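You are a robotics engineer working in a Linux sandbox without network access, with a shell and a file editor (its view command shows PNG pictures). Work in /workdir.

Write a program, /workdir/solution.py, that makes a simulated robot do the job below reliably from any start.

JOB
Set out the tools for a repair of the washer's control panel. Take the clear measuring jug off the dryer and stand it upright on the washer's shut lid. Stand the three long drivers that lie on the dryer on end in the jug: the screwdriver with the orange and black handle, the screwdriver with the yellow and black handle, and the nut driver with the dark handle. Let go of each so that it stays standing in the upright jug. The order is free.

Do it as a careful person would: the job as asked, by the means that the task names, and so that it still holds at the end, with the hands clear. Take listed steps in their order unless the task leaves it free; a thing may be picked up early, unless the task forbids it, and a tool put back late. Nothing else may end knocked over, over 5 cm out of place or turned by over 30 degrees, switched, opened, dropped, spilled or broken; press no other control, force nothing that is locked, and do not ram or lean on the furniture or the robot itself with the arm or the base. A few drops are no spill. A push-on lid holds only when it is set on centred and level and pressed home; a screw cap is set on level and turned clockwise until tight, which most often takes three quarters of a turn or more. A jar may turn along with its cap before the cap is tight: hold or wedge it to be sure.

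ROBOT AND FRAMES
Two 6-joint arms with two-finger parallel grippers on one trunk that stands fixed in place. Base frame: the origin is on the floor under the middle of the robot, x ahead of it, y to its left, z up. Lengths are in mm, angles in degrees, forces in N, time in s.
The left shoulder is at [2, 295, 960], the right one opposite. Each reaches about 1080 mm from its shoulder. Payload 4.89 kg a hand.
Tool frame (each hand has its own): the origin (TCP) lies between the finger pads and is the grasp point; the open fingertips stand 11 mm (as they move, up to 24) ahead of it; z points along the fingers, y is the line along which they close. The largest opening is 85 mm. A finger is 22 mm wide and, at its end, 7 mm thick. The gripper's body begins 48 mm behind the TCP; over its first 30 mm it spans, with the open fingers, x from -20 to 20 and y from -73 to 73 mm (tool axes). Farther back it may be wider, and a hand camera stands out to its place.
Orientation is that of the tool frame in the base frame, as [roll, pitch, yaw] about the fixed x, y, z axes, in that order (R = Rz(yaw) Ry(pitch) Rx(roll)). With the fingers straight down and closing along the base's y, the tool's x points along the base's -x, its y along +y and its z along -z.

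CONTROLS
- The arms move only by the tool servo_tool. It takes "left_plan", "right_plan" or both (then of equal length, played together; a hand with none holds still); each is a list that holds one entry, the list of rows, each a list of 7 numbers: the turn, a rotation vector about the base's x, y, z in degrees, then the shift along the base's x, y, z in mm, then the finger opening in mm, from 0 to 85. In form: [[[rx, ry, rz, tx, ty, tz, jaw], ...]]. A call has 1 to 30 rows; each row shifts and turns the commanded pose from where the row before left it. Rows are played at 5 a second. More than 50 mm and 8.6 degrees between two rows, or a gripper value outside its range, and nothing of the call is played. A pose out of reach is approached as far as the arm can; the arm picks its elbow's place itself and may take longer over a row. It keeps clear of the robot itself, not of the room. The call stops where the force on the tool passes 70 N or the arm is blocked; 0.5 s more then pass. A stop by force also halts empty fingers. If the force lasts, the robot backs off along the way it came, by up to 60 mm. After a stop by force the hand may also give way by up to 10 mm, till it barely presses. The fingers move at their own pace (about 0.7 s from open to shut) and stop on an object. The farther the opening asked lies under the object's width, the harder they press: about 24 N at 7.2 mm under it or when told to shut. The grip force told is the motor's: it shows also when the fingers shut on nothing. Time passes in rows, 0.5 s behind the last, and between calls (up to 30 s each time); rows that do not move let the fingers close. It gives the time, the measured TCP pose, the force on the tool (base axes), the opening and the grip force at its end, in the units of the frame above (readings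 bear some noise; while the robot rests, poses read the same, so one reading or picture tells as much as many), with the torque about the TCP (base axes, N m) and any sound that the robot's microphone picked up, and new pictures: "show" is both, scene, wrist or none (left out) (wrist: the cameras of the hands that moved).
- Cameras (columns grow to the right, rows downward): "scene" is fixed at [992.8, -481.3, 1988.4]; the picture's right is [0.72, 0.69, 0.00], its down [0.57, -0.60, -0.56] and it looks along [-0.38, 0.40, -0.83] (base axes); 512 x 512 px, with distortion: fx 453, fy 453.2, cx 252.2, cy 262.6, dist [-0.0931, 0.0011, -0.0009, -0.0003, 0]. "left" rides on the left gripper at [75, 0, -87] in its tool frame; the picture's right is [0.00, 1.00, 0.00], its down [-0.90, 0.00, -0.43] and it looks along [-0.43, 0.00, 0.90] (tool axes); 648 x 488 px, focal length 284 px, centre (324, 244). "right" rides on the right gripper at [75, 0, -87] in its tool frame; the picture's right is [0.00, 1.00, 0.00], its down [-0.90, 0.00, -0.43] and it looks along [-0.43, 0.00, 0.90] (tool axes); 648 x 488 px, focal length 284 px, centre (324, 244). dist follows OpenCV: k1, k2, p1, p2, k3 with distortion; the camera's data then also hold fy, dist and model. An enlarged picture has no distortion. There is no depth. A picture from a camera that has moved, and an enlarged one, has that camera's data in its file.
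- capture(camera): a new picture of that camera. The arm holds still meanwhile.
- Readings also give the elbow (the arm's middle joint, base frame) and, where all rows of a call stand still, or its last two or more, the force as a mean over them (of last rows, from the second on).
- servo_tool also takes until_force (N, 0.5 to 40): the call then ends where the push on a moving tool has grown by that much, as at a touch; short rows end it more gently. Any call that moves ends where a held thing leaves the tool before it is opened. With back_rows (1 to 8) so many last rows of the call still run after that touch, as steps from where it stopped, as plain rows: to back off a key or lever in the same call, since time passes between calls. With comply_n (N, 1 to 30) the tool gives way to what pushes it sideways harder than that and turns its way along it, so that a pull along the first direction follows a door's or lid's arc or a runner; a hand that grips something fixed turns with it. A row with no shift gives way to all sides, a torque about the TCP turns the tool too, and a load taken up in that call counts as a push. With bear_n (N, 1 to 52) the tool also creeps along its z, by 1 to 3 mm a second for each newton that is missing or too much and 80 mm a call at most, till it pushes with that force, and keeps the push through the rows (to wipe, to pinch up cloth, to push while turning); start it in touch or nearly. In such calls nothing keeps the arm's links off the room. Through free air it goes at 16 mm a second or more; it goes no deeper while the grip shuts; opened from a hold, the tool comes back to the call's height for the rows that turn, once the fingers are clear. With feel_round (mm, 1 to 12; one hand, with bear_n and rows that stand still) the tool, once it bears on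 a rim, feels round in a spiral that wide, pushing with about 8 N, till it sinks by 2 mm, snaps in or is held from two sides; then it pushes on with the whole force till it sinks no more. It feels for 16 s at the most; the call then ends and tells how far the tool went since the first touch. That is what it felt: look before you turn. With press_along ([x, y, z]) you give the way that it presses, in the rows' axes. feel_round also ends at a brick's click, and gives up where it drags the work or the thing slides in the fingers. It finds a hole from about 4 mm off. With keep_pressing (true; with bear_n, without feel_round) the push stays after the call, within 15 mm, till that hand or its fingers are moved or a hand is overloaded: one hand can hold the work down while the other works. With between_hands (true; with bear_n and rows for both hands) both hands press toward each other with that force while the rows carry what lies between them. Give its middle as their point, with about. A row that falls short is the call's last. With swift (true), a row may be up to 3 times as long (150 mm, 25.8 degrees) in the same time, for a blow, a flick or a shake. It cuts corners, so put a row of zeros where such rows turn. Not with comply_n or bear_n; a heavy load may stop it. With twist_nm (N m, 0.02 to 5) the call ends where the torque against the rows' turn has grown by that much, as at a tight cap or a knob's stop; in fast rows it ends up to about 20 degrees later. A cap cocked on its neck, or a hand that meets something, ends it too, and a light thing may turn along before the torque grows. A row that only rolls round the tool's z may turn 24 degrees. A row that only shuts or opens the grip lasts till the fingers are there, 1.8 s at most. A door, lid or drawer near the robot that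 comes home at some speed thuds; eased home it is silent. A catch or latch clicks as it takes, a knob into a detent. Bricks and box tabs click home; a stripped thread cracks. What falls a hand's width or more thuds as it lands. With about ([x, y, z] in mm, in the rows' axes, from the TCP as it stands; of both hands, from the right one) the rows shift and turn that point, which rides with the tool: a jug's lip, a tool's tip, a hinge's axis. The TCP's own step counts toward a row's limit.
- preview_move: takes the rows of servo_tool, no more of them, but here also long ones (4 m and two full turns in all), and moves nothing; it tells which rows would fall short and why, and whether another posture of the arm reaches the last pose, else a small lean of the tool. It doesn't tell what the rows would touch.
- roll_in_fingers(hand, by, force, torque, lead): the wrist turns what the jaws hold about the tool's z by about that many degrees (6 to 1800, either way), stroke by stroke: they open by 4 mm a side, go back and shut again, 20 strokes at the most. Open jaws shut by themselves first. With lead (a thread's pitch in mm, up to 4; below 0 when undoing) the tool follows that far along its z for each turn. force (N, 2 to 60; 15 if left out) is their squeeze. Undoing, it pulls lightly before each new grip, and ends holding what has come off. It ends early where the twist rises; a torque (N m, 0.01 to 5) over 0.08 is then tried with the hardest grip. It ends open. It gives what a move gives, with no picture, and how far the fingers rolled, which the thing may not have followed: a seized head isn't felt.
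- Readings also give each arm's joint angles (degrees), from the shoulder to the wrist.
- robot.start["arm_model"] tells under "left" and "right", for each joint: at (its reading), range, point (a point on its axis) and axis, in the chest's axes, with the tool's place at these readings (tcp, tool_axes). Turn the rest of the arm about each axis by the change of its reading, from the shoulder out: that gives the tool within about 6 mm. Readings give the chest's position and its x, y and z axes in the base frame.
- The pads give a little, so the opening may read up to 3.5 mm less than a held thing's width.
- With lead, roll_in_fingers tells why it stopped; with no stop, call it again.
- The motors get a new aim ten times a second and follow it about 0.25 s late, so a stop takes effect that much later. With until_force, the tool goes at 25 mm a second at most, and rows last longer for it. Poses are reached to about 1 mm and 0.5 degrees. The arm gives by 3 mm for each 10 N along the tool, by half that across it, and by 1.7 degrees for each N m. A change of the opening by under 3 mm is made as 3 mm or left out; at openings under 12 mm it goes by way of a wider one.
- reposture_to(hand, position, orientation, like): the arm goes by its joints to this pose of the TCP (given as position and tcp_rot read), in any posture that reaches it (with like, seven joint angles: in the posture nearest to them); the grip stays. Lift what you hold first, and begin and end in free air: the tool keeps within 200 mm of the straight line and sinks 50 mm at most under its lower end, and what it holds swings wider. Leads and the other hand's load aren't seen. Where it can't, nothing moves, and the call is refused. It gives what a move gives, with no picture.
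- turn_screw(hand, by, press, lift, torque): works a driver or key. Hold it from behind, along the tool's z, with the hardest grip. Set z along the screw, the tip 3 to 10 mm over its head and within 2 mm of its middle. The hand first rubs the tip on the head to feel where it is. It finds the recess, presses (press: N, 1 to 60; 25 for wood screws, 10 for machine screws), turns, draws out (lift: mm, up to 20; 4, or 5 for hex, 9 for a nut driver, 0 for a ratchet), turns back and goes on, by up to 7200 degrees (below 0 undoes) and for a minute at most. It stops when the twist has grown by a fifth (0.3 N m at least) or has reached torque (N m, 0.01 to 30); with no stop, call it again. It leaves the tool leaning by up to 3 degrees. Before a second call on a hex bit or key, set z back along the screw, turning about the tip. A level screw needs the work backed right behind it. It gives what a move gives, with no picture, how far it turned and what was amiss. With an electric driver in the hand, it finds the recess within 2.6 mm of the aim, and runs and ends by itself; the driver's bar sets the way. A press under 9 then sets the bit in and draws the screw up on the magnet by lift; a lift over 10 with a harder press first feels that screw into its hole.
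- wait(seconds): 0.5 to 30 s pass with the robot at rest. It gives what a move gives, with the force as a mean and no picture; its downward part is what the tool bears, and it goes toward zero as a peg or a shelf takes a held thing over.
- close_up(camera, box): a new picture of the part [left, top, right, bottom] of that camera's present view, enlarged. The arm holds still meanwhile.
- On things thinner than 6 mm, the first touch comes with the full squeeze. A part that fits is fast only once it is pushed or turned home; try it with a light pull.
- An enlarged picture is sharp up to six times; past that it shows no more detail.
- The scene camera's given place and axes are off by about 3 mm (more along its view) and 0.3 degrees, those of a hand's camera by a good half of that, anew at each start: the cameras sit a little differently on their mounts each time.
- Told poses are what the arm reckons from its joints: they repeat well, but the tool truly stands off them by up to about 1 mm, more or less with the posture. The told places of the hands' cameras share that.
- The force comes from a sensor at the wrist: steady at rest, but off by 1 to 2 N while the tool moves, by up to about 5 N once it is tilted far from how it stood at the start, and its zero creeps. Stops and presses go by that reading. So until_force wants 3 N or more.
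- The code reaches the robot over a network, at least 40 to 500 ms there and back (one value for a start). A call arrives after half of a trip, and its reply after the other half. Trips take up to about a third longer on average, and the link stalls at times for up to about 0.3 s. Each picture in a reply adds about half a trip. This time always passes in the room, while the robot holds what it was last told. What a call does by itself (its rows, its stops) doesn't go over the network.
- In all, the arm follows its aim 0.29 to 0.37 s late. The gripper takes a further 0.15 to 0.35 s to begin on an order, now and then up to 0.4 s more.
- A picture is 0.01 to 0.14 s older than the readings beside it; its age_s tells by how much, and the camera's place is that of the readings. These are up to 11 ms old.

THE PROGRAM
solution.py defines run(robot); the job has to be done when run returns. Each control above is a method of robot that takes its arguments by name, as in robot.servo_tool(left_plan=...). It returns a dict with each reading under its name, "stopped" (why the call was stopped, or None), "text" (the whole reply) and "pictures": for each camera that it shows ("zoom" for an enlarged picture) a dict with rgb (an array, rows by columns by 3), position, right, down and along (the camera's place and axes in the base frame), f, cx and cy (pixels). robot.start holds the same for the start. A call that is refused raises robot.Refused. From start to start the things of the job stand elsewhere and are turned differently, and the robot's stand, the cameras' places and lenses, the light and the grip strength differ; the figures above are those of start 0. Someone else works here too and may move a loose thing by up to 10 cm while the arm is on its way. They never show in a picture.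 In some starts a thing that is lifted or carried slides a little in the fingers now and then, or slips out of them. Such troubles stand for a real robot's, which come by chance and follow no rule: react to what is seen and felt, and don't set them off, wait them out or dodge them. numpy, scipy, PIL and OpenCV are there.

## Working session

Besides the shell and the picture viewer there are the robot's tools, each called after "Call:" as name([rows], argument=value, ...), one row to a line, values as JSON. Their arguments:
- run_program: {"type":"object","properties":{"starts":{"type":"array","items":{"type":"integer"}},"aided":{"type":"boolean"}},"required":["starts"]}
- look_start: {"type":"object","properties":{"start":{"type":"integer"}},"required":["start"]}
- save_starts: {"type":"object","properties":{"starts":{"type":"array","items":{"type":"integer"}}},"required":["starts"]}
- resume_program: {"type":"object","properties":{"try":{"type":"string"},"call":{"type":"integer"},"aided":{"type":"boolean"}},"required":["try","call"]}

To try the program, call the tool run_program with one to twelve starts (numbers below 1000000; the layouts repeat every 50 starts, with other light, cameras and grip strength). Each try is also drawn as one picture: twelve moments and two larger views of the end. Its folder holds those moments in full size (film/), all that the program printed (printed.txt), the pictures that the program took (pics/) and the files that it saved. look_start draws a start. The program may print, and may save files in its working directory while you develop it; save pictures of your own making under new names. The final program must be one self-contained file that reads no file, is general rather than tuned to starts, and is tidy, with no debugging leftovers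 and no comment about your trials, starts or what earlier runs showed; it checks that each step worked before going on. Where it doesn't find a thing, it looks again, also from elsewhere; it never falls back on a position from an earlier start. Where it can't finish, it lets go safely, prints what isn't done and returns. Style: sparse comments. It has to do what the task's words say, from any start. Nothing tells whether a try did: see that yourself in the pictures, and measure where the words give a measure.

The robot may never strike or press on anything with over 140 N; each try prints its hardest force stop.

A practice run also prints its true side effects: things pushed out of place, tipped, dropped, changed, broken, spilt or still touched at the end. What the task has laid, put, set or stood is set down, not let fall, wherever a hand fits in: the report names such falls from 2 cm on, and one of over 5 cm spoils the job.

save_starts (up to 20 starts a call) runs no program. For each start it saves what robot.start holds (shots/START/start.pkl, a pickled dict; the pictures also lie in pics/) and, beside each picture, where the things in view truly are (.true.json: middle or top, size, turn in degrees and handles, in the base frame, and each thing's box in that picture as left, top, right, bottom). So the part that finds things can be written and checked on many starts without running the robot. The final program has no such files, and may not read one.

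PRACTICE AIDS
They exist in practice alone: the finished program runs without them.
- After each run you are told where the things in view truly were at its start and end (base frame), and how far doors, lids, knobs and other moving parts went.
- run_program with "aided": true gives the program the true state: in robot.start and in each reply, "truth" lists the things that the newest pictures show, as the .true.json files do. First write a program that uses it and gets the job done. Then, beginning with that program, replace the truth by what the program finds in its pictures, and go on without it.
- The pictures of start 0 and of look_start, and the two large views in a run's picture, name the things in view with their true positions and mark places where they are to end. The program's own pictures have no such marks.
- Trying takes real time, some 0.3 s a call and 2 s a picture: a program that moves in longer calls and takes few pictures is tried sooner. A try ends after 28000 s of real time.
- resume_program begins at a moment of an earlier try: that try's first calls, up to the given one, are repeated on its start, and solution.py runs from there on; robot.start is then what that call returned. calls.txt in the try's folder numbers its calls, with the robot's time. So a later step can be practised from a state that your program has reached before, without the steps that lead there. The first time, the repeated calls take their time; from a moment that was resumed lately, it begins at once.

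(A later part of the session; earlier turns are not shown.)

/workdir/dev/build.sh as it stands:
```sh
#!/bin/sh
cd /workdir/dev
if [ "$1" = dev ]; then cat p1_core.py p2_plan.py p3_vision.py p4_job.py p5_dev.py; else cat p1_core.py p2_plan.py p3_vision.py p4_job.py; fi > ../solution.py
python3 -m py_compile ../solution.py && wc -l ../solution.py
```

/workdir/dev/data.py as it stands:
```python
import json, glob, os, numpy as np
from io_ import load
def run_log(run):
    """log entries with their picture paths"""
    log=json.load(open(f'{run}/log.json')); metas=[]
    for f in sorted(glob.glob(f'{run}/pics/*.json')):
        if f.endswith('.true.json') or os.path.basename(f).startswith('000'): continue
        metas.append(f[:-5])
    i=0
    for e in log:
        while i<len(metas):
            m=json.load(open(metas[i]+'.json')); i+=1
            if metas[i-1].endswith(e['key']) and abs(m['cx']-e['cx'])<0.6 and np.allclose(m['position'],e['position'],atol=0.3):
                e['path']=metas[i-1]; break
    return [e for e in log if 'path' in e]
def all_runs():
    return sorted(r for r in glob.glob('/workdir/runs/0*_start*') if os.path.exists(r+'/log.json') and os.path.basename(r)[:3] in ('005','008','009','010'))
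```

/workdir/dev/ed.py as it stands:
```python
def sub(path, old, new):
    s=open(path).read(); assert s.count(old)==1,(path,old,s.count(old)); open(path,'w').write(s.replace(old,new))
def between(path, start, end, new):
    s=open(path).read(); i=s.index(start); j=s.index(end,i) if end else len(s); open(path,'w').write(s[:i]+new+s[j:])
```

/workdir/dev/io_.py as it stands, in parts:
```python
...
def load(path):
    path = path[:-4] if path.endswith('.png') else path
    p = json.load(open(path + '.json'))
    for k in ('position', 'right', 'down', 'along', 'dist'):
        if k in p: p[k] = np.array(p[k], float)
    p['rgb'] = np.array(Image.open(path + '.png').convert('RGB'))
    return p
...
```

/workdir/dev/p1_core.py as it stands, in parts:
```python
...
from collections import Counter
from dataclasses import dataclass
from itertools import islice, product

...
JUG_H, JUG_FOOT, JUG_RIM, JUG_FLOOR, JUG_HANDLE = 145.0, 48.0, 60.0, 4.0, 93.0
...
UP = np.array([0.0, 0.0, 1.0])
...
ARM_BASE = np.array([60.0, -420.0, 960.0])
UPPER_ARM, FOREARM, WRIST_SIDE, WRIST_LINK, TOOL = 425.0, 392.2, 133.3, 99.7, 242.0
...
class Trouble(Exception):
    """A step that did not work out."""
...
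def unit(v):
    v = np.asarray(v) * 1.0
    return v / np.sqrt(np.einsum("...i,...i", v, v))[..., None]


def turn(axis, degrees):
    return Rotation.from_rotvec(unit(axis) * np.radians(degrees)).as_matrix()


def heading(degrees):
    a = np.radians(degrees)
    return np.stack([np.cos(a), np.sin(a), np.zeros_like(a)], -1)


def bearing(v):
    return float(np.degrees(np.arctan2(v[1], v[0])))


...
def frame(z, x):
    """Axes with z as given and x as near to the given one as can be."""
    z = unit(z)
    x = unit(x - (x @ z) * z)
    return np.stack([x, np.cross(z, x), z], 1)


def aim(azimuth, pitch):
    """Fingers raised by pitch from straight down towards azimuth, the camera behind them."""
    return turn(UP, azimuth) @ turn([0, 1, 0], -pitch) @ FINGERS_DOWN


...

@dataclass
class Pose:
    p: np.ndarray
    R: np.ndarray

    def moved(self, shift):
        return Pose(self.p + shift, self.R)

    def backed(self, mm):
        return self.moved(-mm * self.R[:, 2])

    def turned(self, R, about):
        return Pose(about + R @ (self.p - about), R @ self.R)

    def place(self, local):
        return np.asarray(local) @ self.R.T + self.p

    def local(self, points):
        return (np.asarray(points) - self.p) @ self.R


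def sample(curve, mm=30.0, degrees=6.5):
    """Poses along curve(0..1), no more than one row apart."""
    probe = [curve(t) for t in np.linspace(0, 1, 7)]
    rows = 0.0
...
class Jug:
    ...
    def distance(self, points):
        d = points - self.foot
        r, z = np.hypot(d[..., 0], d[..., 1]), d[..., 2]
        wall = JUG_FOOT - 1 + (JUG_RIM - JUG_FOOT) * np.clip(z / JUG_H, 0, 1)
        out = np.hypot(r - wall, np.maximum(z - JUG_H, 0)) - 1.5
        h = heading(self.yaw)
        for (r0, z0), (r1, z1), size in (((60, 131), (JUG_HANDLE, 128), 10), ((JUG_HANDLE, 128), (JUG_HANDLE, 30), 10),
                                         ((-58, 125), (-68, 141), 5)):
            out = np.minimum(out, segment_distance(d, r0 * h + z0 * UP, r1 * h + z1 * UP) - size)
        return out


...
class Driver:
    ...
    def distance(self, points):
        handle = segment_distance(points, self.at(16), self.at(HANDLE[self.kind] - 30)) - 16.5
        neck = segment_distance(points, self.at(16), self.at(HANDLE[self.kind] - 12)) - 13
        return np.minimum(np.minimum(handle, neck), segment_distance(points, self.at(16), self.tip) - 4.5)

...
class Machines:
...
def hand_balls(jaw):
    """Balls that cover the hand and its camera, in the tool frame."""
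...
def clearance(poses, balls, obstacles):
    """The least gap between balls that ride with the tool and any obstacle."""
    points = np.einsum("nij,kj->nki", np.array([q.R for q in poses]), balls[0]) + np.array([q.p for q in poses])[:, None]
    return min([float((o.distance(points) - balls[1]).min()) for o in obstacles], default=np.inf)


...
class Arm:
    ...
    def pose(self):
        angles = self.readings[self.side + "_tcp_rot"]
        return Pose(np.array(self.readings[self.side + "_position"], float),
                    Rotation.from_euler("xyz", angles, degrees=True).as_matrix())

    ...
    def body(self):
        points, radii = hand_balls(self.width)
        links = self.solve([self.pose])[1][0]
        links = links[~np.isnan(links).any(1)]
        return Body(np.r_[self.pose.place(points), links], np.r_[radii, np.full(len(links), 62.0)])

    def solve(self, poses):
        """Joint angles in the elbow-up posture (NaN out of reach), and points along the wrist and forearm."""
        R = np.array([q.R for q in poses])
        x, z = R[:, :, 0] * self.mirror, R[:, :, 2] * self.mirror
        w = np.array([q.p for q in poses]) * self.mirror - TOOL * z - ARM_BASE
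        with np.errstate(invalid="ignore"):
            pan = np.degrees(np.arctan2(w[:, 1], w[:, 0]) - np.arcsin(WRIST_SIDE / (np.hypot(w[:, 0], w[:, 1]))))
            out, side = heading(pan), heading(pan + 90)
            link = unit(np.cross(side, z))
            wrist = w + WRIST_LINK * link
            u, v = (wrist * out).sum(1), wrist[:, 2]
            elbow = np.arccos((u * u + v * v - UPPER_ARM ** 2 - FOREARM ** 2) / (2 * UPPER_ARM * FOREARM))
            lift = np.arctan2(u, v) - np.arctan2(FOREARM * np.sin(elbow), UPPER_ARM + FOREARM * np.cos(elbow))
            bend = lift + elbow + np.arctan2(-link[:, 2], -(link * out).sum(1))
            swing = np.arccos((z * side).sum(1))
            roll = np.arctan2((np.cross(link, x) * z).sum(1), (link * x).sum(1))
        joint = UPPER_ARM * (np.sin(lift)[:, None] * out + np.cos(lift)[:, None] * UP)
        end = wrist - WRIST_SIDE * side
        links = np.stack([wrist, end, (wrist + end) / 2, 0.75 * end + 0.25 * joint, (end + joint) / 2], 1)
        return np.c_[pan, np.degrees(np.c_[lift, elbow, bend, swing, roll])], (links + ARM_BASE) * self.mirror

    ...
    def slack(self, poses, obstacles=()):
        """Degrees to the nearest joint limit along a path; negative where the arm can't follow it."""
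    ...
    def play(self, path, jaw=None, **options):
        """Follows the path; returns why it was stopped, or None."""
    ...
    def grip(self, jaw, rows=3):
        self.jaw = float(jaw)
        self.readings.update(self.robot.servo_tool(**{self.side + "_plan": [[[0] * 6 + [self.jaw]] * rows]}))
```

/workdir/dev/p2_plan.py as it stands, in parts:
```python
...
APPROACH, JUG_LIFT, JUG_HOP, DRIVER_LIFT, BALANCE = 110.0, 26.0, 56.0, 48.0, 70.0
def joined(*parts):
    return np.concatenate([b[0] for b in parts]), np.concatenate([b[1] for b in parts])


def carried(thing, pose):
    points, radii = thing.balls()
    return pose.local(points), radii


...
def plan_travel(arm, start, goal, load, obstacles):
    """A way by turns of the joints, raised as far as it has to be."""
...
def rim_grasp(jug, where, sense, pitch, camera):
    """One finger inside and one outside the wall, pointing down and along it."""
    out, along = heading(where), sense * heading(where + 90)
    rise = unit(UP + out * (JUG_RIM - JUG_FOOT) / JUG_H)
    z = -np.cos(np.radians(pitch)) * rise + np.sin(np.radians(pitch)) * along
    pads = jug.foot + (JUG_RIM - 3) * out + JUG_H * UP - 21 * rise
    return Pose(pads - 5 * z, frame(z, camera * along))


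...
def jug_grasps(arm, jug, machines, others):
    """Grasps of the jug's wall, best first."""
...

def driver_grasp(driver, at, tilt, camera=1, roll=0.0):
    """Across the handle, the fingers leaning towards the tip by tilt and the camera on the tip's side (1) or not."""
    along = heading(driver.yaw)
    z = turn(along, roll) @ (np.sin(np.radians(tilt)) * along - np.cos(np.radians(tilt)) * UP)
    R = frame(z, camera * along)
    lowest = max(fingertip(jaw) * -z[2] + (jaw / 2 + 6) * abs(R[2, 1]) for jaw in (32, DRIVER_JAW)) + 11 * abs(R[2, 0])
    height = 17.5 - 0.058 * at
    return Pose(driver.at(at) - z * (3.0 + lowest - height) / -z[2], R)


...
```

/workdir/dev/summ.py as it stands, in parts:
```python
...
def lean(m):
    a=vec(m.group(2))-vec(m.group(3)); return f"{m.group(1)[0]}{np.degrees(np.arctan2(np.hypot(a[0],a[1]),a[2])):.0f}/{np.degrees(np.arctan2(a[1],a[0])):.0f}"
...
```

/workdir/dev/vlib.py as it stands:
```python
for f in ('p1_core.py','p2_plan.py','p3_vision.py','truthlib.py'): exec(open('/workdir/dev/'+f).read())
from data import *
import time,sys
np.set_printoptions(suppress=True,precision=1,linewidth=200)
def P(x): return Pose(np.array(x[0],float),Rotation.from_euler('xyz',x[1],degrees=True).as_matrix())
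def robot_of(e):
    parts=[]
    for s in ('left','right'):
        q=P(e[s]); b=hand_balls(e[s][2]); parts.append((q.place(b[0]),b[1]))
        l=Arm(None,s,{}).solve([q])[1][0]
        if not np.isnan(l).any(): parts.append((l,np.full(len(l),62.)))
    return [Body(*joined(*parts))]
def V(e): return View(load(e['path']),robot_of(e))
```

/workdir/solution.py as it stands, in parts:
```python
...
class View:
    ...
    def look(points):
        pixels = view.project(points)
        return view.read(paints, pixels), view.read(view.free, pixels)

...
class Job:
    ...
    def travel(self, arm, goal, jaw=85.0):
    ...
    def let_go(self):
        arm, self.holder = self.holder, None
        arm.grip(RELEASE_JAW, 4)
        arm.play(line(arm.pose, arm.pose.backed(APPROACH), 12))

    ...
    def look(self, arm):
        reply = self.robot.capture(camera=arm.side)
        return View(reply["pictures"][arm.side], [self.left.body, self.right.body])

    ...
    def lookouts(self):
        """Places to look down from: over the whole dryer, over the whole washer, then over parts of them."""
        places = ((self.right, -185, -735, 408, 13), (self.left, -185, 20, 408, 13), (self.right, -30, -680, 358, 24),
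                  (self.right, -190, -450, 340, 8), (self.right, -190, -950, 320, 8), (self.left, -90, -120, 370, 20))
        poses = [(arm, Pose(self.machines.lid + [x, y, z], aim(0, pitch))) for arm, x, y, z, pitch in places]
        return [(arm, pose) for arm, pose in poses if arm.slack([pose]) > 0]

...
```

```bash
cd /workdir/runs/013_start108; cut -c1-260 notes.txt | head -130
```

```text
0 survey[]
  view0 left survey jug:[886, -69, 1044]/-4/0 orange:[903, -175, 987]/-178/0 yellow:[586, -304, 987]/79/0 dark:[547, -597, 987]/98/0
  view1 right survey jug:[886, -69, 1044]/-4/0 orange:[903, -175, 987]/-178/0 yellow:[586, -304, 987]/79/0 dark:[547, -597, 987]/98/0
    find_machines -> [<lid [684. 403. 992.]>, 0.61] (0.2s)
4 move_jug[]
  4 search[jug]
    view2 right search jug:[886, -69, 1044]/-4/0 orange:[903, -175, 987]/-178/0 yellow:[586, -304, 987]/79/0 dark:[547, -597, 987]/98/0
    see_drivers 2 {dark: <dark mid [ 546. -585.  987.] tip [ 519. -408.  979.] yaw 99>, yellow: <yellow mid [ 588. -303.  987.] tip [ 620. -142.  977.] yaw 79>, orange: <orange mid [ 901. -177.  987.] tip [ 747. -182.  978.] yaw -178>}
      find_jug -> [<jug [872. -72. 972.] 56>, 0.52, 0.24] (0.2s)
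    view3 left search jug:[886, -69, 1044]/-4/0 orange:[903, -175, 987]/-178/0 yellow:[586, -304, 987]/79/0 dark:[547, -597, 987]/98/0
    see_drivers 3 {orange: <orange mid [ 903. -177.  987.] tip [ 750. -180.  978.] yaw -179>}
      find_jug -> [<jug [872. -70. 972.] -79>, 0.88, 0.39] (0.2s)
    view4 right search jug:[886, -69, 1044]/-4/0 orange:[903, -175, 987]/-178/0 yellow:[586, -304, 987]/79/0 dark:[547, -597, 987]/98/0
    see_drivers 4 {orange: <orange mid [ 900. -177.  987.] tip [ 746. -184.  978.] yaw -177>}
      find_jug -> [<jug [874. -71. 972.] -3>, 0.73, 0.90] (0.1s)
    search -> True
    plan_jug -> [<pose [ 861. -125. 1101.]>, [23 ..<pose [ 636.  208. 1147.]>], <pose [ 636.  208. 1121.]>] (0.3s)
  17 pick[right, <jug [874. -71. 972.] -3>, <pose [ 861. -125. 1101.]>, 26.00]
    view5 right sight jug:[886, -69, 1044]/-4/0 orange:[903, -175, 987]/-178/0 yellow:[586, -304, 987]/79/0 dark:[547, -597, 987]/98/0
      find_jug -> [<jug [872. -70. 972.] -3>, 0.62, 0.48] (0.1s)
    play right 16 {'until_force': 8} left [-0.7 -0.4 -0.8] w 50.4 F [0.4, -0.4, -0.2] None []
    view6 right sight jug:[886, -69, 1044]/-4/0 orange:[903, -175, 987]/-178/0 yellow:[586, -304, 987]/79/0 dark:[547, -597, 987]/98/0
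      find_jug -> [<jug [870. -69. 972.] -41>, 0.42, 0.22] (0.1s)
    grip 0 -> 5.2
  35 set_down[<pose [ 636.  208. 1121.]>]
    play right 23 {'until_force': 4} left [  0.5   0.  -33.9] w 4.8 F [0.1, 0.1, 0.5] stopped in row 4 (right hand): the force on the tool changed []
    36 let_go[]
      grip 48.0 -> 48.4
  view7 right move_jug jug:[632, 272, 1064]/26/0 orange:[903, -175, 987]/-178/0 yellow:[586, -304, 987]/79/0 dark:[547, -597, 987]/98/0
  view8 left move_jug jug:[632, 272, 1064]/26/0 orange:[903, -175, 987]/-178/0 yellow:[586, -304, 987]/79/0 dark:[547, -597, 987]/98/0
    find_jug -> [<jug [620. 264. 992.] 26>, 0.92, 1.00] (0.2s)
41 stand[orange]
  41 search[orange]
    view9 left search jug:[632, 272, 1064]/26/0 orange:[903, -175, 987]/-178/0 yellow:[586, -304, 987]/79/0 dark:[547, -597, 987]/98/0
    see_drivers 9 {}
    view10 left search jug:[632, 272, 1064]/26/0 orange:[903, -175, 987]/-178/0 yellow:[586, -304, 987]/79/0 dark:[547, -597, 987]/98/0
    see_drivers 10 {}
    search -> False
  47 inspect_jug[]
47 stand[yellow]
  47 search[yellow]
    view11 left search jug:[632, 272, 1064]/26/0 orange:[903, -175, 987]/-178/0 yellow:[586, -304, 987]/79/0 dark:[547, -597, 987]/98/0
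    see_drivers 11 {}
    view12 left search jug:[632, 272, 1064]/26/0 orange:[903, -175, 987]/-178/0 yellow:[586, -304, 987]/79/0 dark:[547, -597, 987]/98/0
    see_drivers 12 {}
    search -> False
  53 inspect_jug[]
53 stand[dark]
  53 search[dark]
    view13 left search jug:[632, 272, 1064]/26/0 orange:[903, -175, 987]/-178/0 yellow:[586, -304, 987]/79/0 dark:[547, -597, 987]/98/0
    see_drivers 13 {}
    view14 left search jug:[632, 272, 1064]/26/0 orange:[903, -175, 987]/-178/0 yellow:[586, -304, 987]/79/0 dark:[547, -597, 987]/98/0
    see_drivers 14 {}
    search -> False
  59 inspect_jug[]
59 stand[orange]
  59 search[orange]
    view15 left search jug:[632, 272, 1064]/26/0 orange:[903, -175, 987]/-178/0 yellow:[586, -304, 987]/79/0 dark:[547, -597, 987]/98/0
    see_drivers 15 {}
    view16 left search jug:[632, 272, 1064]/26/0 orange:[903, -175, 987]/-178/0 yellow:[586, -304, 987]/79/0 dark:[547, -597, 987]/98/0
    see_drivers 16 {}
    search -> False
  66 inspect_jug[]
66 stand[yellow]
  66 search[yellow]
    view17 left search jug:[632, 272, 1064]/26/0 orange:[903, -175, 987]/-178/0 yellow:[586, -304, 987]/79/0 dark:[547, -597, 987]/98/0
    see_drivers 17 {}
    view18 left search jug:[632, 272, 1064]/26/0 orange:[903, -175, 987]/-178/0 yellow:[586, -304, 987]/79/0 dark:[547, -597, 987]/98/0
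    see_drivers 18 {}
    search -> False
  74 inspect_jug[]
74 stand[dark]
  74 search[dark]
    view19 left search jug:[632, 272, 1064]/26/0 orange:[903, -175, 987]/-178/0 yellow:[586, -304, 987]/79/0 dark:[547, -597, 987]/98/0
    see_drivers 19 {}
    view20 left search jug:[632, 272, 1064]/26/0 orange:[903, -175, 987]/-178/0 yellow:[586, -304, 987]/79/0 dark:[547, -597, 987]/98/0
    see_drivers 20 {}
    search -> False
  80 inspect_jug[]
80 stand[orange]
  80 search[orange]
    view21 left search jug:[632, 272, 1064]/26/0 orange:[903, -175, 987]/-178/0 yellow:[586, -304, 987]/79/0 dark:[547, -597, 987]/98/0
    see_drivers 21 {}
    view22 left search jug:[632, 272, 1064]/26/0 orange:[903, -175, 987]/-178/0 yellow:[586, -304, 987]/79/0 dark:[547, -597, 987]/98/0
    see_drivers 22 {}
    search -> False
  86 inspect_jug[]
    view23 right inspect_jug jug:[632, 272, 1064]/26/0 orange:[903, -175, 987]/-178/0 yellow:[586, -304, 987]/79/0 dark:[547, -597, 987]/98/0
    view24 left inspect_jug jug:[632, 272, 1064]/26/0 orange:[903, -175, 987]/-178/0 yellow:[586, -304, 987]/79/0 dark:[547, -597, 987]/98/0
    view25 left inspect_jug jug:[632, 272, 1064]/26/0 orange:[903, -175, 987]/-178/0 yellow:[586, -304, 987]/79/0 dark:[547, -597, 987]/98/0
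      find_jug -> [<jug [620. 265. 992.] 27>, 1.01, 0.81] (0.3s)
    inspect_jug -> [view23, view24, view25]
    find_standing -> [<orange mid [ 614.  213. 1149.] tip [600. 222. 996.] yaw 146>, 0.01] (0.9s)
101 stand[yellow]
  101 search[yellow]
    view26 right search jug:[632, 272, 1064]/26/0 orange:[903, -175, 987]/-178/0 yellow:[586, -304, 987]/79/0 dark:[547, -597, 987]/98/0
    see_drivers 26 {dark: <dark mid [ 548. -594.  987.] tip [ 522. -417.  979.] yaw 98>, yellow: <yellow mid [ 588. -302.  987.] tip [ 622. -142.  977.] yaw 78>, orange: <orange mid [ 900. -177.  987.] tip [ 746. -182.  978.] yaw -178>}
    search -> True
  view27 left stand jug:[632, 272, 1064]/26/0 orange:[903, -175, 987]/-178/0 yellow:[586, -304, 987]/79/0 dark:[547, -597, 987]/98/0
    find_jug -> [<jug [620. 262. 992.] 29>, 0.98, 1.14] (0.1s)
    plan_carry -> [<yellow mid [ 660.  247. 1153.] tip [617. 267. 996.] yaw 156>, <pose [ 661.  235. 1183.]>, [15 ..<pose [ 603.   50. 1048.]>], [21 ..<pose [ 684.  197. 1346.]>]] (0.2s)
  106 pick[right, <yellow mid [ 588. -302.  987.] tip [ 622. -142.  977.] yaw 78>, <pose [ 582. -331. 1000.]>, 48.00]
    view28 right sight jug:[632, 272, 1064]/26/0 orange:[903, -175, 987]/-178/0 yellow:[586, -304, 987]/79/0 dark:[547, -597, 987]/98/0 bar:[750, -578, 987]/-90/0
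    see_drivers 28 {yellow: <yellow mid [ 586. -301.  987.] tip [ 617. -140.  977.] yaw 79>}
    play right 16 {'until_force': 8} left [ 0.3 -0.1  0.2] w 60.4 F [-0.7, 0.1, 1.1] None []
    view29 right sight jug:[632, 272, 1064]/26/0 orange:[903, -175, 987]/-178/0 yellow:[586, -304, 987]/79/0 dark:[547, -597, 987]/98/0 bar:[750, -578, 987]/-90/0
    see_drivers 29 {yellow: <yellow mid [ 587. -300.  987.] tip [ 617. -139.  977.] yaw 79>}
    grip 0 -> 33.5
  121 insert[<yellow mid [13. -0. 29.] tip [126.  -0. 148.] yaw 0>]
      plan_carry -> [<yellow mid [ 660.  247. 1153.] tip [617. 267. 996.] yaw 156>, <pose [ 661.  235. 1183.]>, [15 ..<pose [ 603.   50. 1048.]>], [21 ..<pose [ 684.  197. 1346.]>]] (0.2s)
    view30 left insert jug:[632, 272, 1064]/26/0 orange:[903, -175, 987]/-178/0 yellow:[594, 76, 1035]/110/0 dark:[547, -597, 987]/98/0
      find_jug -> [<jug [620. 262. 992.] 28>, 0.92, 1.12] (0.1s)
    view31 right insert jug:[632, 272, 1064]/26/0 orange:[903, -175, 987]/-178/0 yellow:[684, 213, 1321]/143/89 dark:[547, -597, 987]/98/0
    view32 left insert jug:[632, 272, 1064]/26/0 orange:[903, -175, 987]/-178/0 yellow:[684, 212, 1322]/143/89 dark:[547, -597, 987]/98/0
      find_held -> [<yellow mid [12. -0. 27.] tip [127.  -0. 144.] yaw 0>, 0.61] (0.3s)
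      find_jug -> [<jug [620. 262. 992.] 28>, 0.96, 1.14] (0.1s)
    play right 36 {'until_force': 6} left [1.  0.2 0.2] w 33.2 F [-0.1, 0.1, 0.3] None []
    play right 31 {'until_force': 3.5} left [ -5.4   2.7 -21.1] w 33.2 F [0.2, 0.3, 2.0] stopped in row 16 (right hand): the force on the tool change []
    145 let_go[]
      grip 48.0 -> 48.4
  view33 right stand jug:[632, 272, 1064]/26/0 orange:[903, -175, 987]/-178/0 yellow:[662, 247, 1156]/161/82 dark:[547, -597, 987]/98/0
  view34 left stand jug:[632, 272, 1064]/26/0 orange:[903, -175, 987]/-178/0 yellow:[662, 247, 1156]/161/82 dark:[547, -597, 987]/98/0
    find_jug -> [<jug [620. 262. 992.] 28>, 0.92, 1.15] (0.1s)
    find_standing -> [<yellow mid [ 660.  245. 1154.] tip [616. 272. 998.] yaw 149>, 0.77] (0.7s)
150 stand[dark]
  150 search[dark]
    view35 right search jug:[632, 272, 1064]/26/0 orange:[903, -175, 987]/-178/0 yellow:[662, 247, 1156]/161/82 dark:[547, -597, 987]/98/0
    see_drivers 35 {dark: <dark mid [ 548. -595.  987.] tip [ 521. -418.  979.] yaw 99>, orange: <orange mid [ 900. -178.  987.] tip [ 746. -181.  978.] yaw -179>}
    search -> True
  view36 left stand jug:[632, 272, 1064]/26/0 orange:[903, -175, 987]/-178/0 yellow:[662, 247, 1156]/161/82 dark:[547, -597, 987]/98/0
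```

View /workdir/runs/013_start108/film.png

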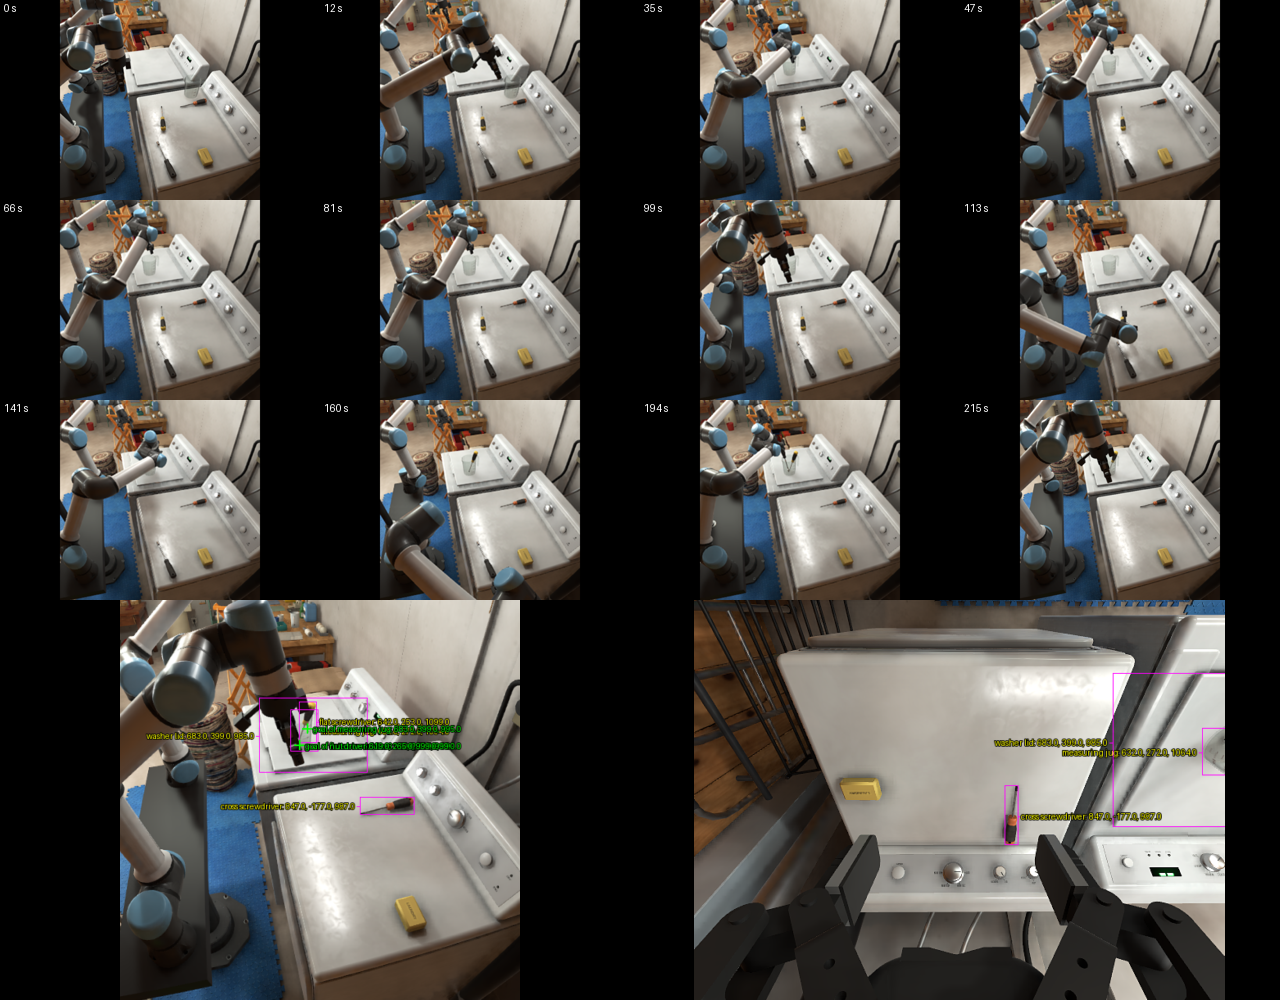

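```bash
cd /workdir/dev; cat > t28.py <<'E'
from vlib import *
import json
L=json.load(open('../runs/013_start108/log.json'))
M=Machines(np.array(L[7]['lid'])); jug=Jug(np.array([620,264,992.]),26)
for n in (7,8,9,10,11,21,22):
    e=L[n]
    rd={s+k:v for s in('left','right') for k,v in zip(('_position','_tcp_rot','_grip_width'),e[s])}
    R,Lf=Arm(None,'right',rd),Arm(None,'left',rd)
    print(n,R.pose.p,R.solve([R.pose])[0],R.slack([R.pose]),Lf.pose.p,'gap',clearance([R.pose],hand_balls(85),[Lf.body]),clearance([R.pose],hand_balls(85),[jug]), Lf.body.distance(R.solve([R.pose])[1]).min())
    goal=Pose(M.lid+[-185,-735,408],aim(0,13))
    p=plan_travel(R,R.pose,goal,hand_balls(85),[jug,M,Lf.body]); print(p and len(p))
E
python3 t28.py; sed -n 1,60p ../runs/013_start108/calls.txt | cut -c1-200
```

```text
7 [ 612.9  191.2 1246.4] [[38.8  nan  nan  nan 90.9 20.8]] -1.0 [ 491.   485.4 1314. ] gap 228.21849053623055 100.84141061149028 nan
None
8 [ 612.9  191.2 1246.4] [[38.8  nan  nan  nan 90.9 20.8]] -1.0 [ 491.   485.4 1314. ] gap 228.21849053623055 100.84141061149028 nan
None
9 [ 612.7  191.  1246.3] [[38.8  nan  nan  nan 90.8 20.7]] -1.0 [ 499.2  423.6 1399.4] gap 147.83585269869 100.70292753262109 nan
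None
10 [ 612.6  191.  1246.3] [[38.8  nan  nan  nan 90.8 20.8]] -1.0 [ 593.6  282.5 1362.4] gap 0.7351445912559385 100.69130420004724 nan
None
11 [ 612.7  190.9 1246.4] [[38.8  nan  nan  nan 90.8 20.7]] -1.0 [ 499.   423.9 1400.3] gap 148.62929504223092 100.78852810168713 nan
None
21 [ 612.6  190.9 1246.4] [[38.8  nan  nan  nan 90.8 20.7]] -1.0 [ 497.8  423.2 1399.6] gap 148.5548801221049 100.77698188598417 nan
None
22 [ 612.7  190.6 1246.2] [[38.8 51.8  2.4 69.8 90.8 20.7]] -11.590977709506728 [ 594.8  283.3 1361.6] gap 2.0633418936640737 100.55302471845093 146.59595266846776
18
1 2.5 s servo_tool
2 4.0 s servo_tool
3 4.2 s capture
4 4.4 s capture
5 6.1 s servo_tool
6 6.3 s capture
7 9.1 s servo_tool
8 9.2 s capture
9 12.4 s servo_tool
10 12.5 s capture
11 16.9 s servo_tool
12 19.7 s servo_tool
13 19.8 s capture
14 21.4 s servo_tool
15 25.3 s servo_tool
16 25.4 s capture
17 27.9 s servo_tool
18 29.5 s servo_tool
19 34.9 s servo_tool
20 36.4 s servo_tool
21 38.5 s servo_tool
22 41.2 s servo_tool
23 41.3 s capture
24 41.5 s capture
25 44.5 s servo_tool
26 44.7 s capture
27 47.4 s servo_tool
28 47.5 s capture
29 50.5 s servo_tool
30 50.6 s capture
31 53.3 s servo_tool
32 53.5 s capture
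33 56.4 s servo_tool
34 56.5 s capture
35 59.2 s servo_tool
36 59.3 s capture
37 62.2 s servo_tool
38 62.3 s capture
39 65.9 s servo_tool
40 66.0 s capture
41 69.8 s servo_tool
42 70.0 s capture
43 73.5 s servo_tool
44 73.7 s capture
45 77.6 s servo_tool
46 77.8 s capture
47 80.5 s servo_tool
48 80.7 s capture
49 83.5 s servo_tool
50 83.6 s capture
51 86.4 s servo_tool
52 86.6 s capture
53 90.1 s servo_tool
54 90.2 s capture
55 93.0 s servo_tool
56 95.8 s servo_tool
57 95.9 s capture
58 98.8 s servo_tool
59 99.0 s capture
60 101.0 s servo_tool
```

```bash
cd /workdir/dev; grep -l "measuring jug: it slipped" ../runs/*/printed.txt; grep -c slipped ../runs/01[0-3]*/printed.txt | grep -v ":0"; mkdir -p old3; cp p*.py old3/
python3 - <<'E'
from ed import *
sub('p1_core.py','''        links = self.solve([self.pose])[1][0]
        links = links[~np.isnan(links).any(1)]
''','''        links = self.solve([self.pose])[1][0]
''')
between('p1_core.py','        """Joint angles in the elbow-up','        joint = UPPER_ARM * (np.sin','''        """Joint angles in the elbow-up posture (the elbow straight where out of reach), and points along the wrist and forearm."""
        R = np.array([q.R for q in poses])
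        x, z = R[:, :, 0] * self.mirror, R[:, :, 2] * self.mirror
        w = np.array([q.p for q in poses]) * self.mirror - TOOL * z - ARM_BASE
        pan = np.degrees(np.arctan2(w[:, 1], w[:, 0]) - np.arcsin(np.minimum(WRIST_SIDE / np.hypot(w[:, 0], w[:, 1]), 1)))
        out, side = heading(pan), heading(pan + 90)
        link = unit(np.cross(side, z))
        wrist = w + WRIST_LINK * link
        u, v = (wrist * out).sum(1), wrist[:, 2]
        elbow = np.arccos(np.clip((u * u + v * v - UPPER_ARM ** 2 - FOREARM ** 2) / (2 * UPPER_ARM * FOREARM), -1, 1))
        lift = np.arctan2(u, v) - np.arctan2(FOREARM * np.sin(elbow), UPPER_ARM + FOREARM * np.cos(elbow))
        bend = lift + elbow + np.arctan2(-link[:, 2], -(link * out).sum(1))
        swing = np.arccos((z * side).sum(1))
        roll = np.arctan2((np.cross(link, x) * z).sum(1), (link * x).sum(1))
''')
E
sed -n '/def solve/,/def forward/p' p1_core.py; cat ed.py; grep -n "isnan" p*.py
```

```text
../runs/012_start58/printed.txt
../runs/010_start73/printed.txt:1
../runs/010_start76/printed.txt:1
../runs/011_start76/printed.txt:7
../runs/012_start50/printed.txt:2
../runs/012_start51/printed.txt:1
../runs/012_start57/printed.txt:2
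../runs/012_start58/printed.txt:1
../runs/012_start59/printed.txt:4
../runs/013_start106/printed.txt:2
    def solve(self, poses):
        """Joint angles in the elbow-up posture (the elbow straight where out of reach), and points along the wrist and forearm."""
        R = np.array([q.R for q in poses])
        x, z = R[:, :, 0] * self.mirror, R[:, :, 2] * self.mirror
        w = np.array([q.p for q in poses]) * self.mirror - TOOL * z - ARM_BASE
        pan = np.degrees(np.arctan2(w[:, 1], w[:, 0]) - np.arcsin(np.minimum(WRIST_SIDE / np.hypot(w[:, 0], w[:, 1]), 1)))
        out, side = heading(pan), heading(pan + 90)
        link = unit(np.cross(side, z))
        wrist = w + WRIST_LINK * link
        u, v = (wrist * out).sum(1), wrist[:, 2]
        elbow = np.arccos(np.clip((u * u + v * v - UPPER_ARM ** 2 - FOREARM ** 2) / (2 * UPPER_ARM * FOREARM), -1, 1))
        lift = np.arctan2(u, v) - np.arctan2(FOREARM * np.sin(elbow), UPPER_ARM + FOREARM * np.cos(elbow))
        bend = lift + elbow + np.arctan2(-link[:, 2], -(link * out).sum(1))
        swing = np.arccos((z * side).sum(1))
        roll = np.arctan2((np.cross(link, x) * z).sum(1), (link * x).sum(1))
        joint = UPPER_ARM * (np.sin(lift)[:, None] * out + np.cos(lift)[:, None] * UP)
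        end = wrist - WRIST_SIDE * side
        links = np.stack([wrist, end, (wrist + end) / 2, 0.75 * end + 0.25 * joint, (end + joint) / 2], 1)
        return np.c_[pan, np.degrees(np.c_[lift, elbow, bend, swing, roll])], (links + ARM_BASE) * self.mirror

    def forward(self, joints):
def sub(path, old, new):
    s=open(path).read(); assert s.count(old)==1,(path,old,s.count(old)); open(path,'w').write(s.replace(old,new))
def between(path, start, end, new):
    s=open(path).read(); i=s.index(start); j=s.index(end,i) if end else len(s); open(path,'w').write(s[:i]+new+s[j:])
p1_core.py:337:        if np.isnan(joints).any() or np.abs(np.diff(joints[:, 5])).max(initial=0) > 170:
p2_plan.py:34:        if np.isnan(arm.solve(keys)[0]).any():
```

```bash
cd /workdir/dev; python3 - <<'E'
from ed import *
sub('p1_core.py','if np.isnan(joints).any() or np.abs(np.diff','if np.abs(np.diff')
sub('p2_plan.py','        if np.isnan(arm.solve(keys)[0]).any():\n','        if arm.solve(keys[1:])[0][:, 2].min() <= 0:\n')
sub('p1_core.py','from dataclasses import dataclass\n','from dataclasses import dataclass, field\n')
between('p1_core.py','@dataclass\nclass Jug:','        r, z = np.hypot(d[..., 0]','''@dataclass
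class Jug:
    """Turned by yaw to where its handle points, then tipped about its foot by the rotation `lean`."""
    foot: np.ndarray
    yaw: float
    lean: np.ndarray = field(default_factory=lambda: np.eye(3))

    @property
    def middle(self):
        return self.foot + JUG_H / 2 * self.lean[:, 2]

    @property
    def fallen(self):
        return self.lean[2, 2] < 1

    def balls(self):
        ring = heading(np.arange(0, 360, 30.0))
        points = [ring * (r - 6) + z * UP for r, z in ((50, 6), (55, 70), (60, 139))]
        points = np.concatenate(points + [heading(self.yaw) * JUG_HANDLE + np.outer([30, 80, 130], UP)])
        return self.foot + points @ self.lean.T, np.full(len(points), 6.0)

    def distance(self, points):
        d = (points - self.foot) @ self.lean
''')
sub('p2_plan.py','    return Pose(pads - 5 * z, frame(z, camera * along))\n','    return Pose(pads - 5 * z, frame(z, camera * along)).turned(jug.lean, jug.foot)\n')
sub('p2_plan.py','''def driver_grasp(driver''','''def plan_righting(arm, jug, machines, others, goal):
    """The same for a jug that has fallen over; it is turned upright on the way."""
    for grasp, off in product(jug_grasps(arm, jug, machines, others)[:40], (0, -20, 20, -40, 40)):
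        upright = grasp.turned(jug.lean.T, jug.foot)
        spin = bearing(goal - arm.base) + off - bearing(upright.R[:, 2])
        down = upright.turned(turn(UP, spin), jug.foot).moved(goal - jug.foot)
        lifted, above = grasp.moved(JUG_HOP * UP), down.moved(JUG_LIFT * UP)
        if arm.slack([above, down, down.backed(APPROACH)], [machines]) > 3:
            path = plan_travel(arm, lifted, above, joined(hand_balls(5), carried(jug, grasp)), [machines] + others)
            if path:
                return grasp, [lifted] + path, down
    return None


def driver_grasp(driver''')
E
cat > p6_drop.py <<'E'


# ---- development only: open the fingers over the gap, to get jugs that lie about
_carry = Job.carry
DROP = dict(done=False)
def carry_(self, path, **guard):
    if not DROP['done'] and len(path) > 8 and self.held_width < 10 and not guard:
        DROP['done'] = True
        arm = self.holder
        foot = self.trail[0].local(self.jug.foot)
        ys = [q.place(foot)[1] - self.machines.lid[1] for q in path]
        want = np.random.default_rng(int(abs(self.jug.foot[0] * 1000))).uniform(-400, -255)
        n = int(np.argmin(np.abs(np.array(ys) - want)))
        print('drop at', ys[n])
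        arm.play(path[:n + 1])
        arm.grip(60, 4)
        self.let_go()
        for a, pose in self.lookouts():
            self.travel(a, pose); self.look(a)
        if STOP_AFTER: raise SystemExit
        raise Trouble("it slipped out of the fingers")
    return _carry(self, path, **guard)
Job.carry = carry_
STOP_AFTER = True
_run2 = run
def run(robot):
    try: _run2(robot)
    except SystemExit: pass
E
./build.sh dev; cat p6_drop.py >> ../solution.py; python3 t2.py 2>&1 | tail -5
```

```text
1565 ../solution.py
25 0.2s n20 hi0 pitch 16 off -86 spin 77| lw48 up24 a60 s4 l17 c10/99 | shift26 lw10 up24 a-75 s18 l19 c15/9 | lw12 up24 a-165 s18 l20 c35/11 | 1.2s
26 0.2s n26 hi0 pitch 25 off 87 spin -23| shift13 lw10 up26 a60 s4 l17 c10/99 | lw21 up25 a-75 s18 l19 c15/9 | lw20 up23 a-165 s18 l20 c35/11 | 1.3s
27 0.2s n25 hi0 pitch 16 off 84 spin 63| lw33 up23 a60 s4 l17 c9/99 | lw14 up20 a-75 s18 l19 c15/9 | lw29 up20 a-165 s18 l20 c35/11 | 0.8s
28 0.2s n27 hi0 pitch 16 off 86 spin -7| lw35 up24 a60 s4 l17 c10/99 | lw16 up21 a-75 s18 l19 c15/9 | lw24 up27 a-165 s18 l20 c35/11 | 1.1s
29 0.3s n28 hi0 pitch 16 off -84 spin -40| shift17 lw17 up25 a60 s4 l17 c10/99 | lw29 up19 a-75 s18 l19 c15/9 | lw28 up21 a-165 s18 l20 c35/11 | 1.5s
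```

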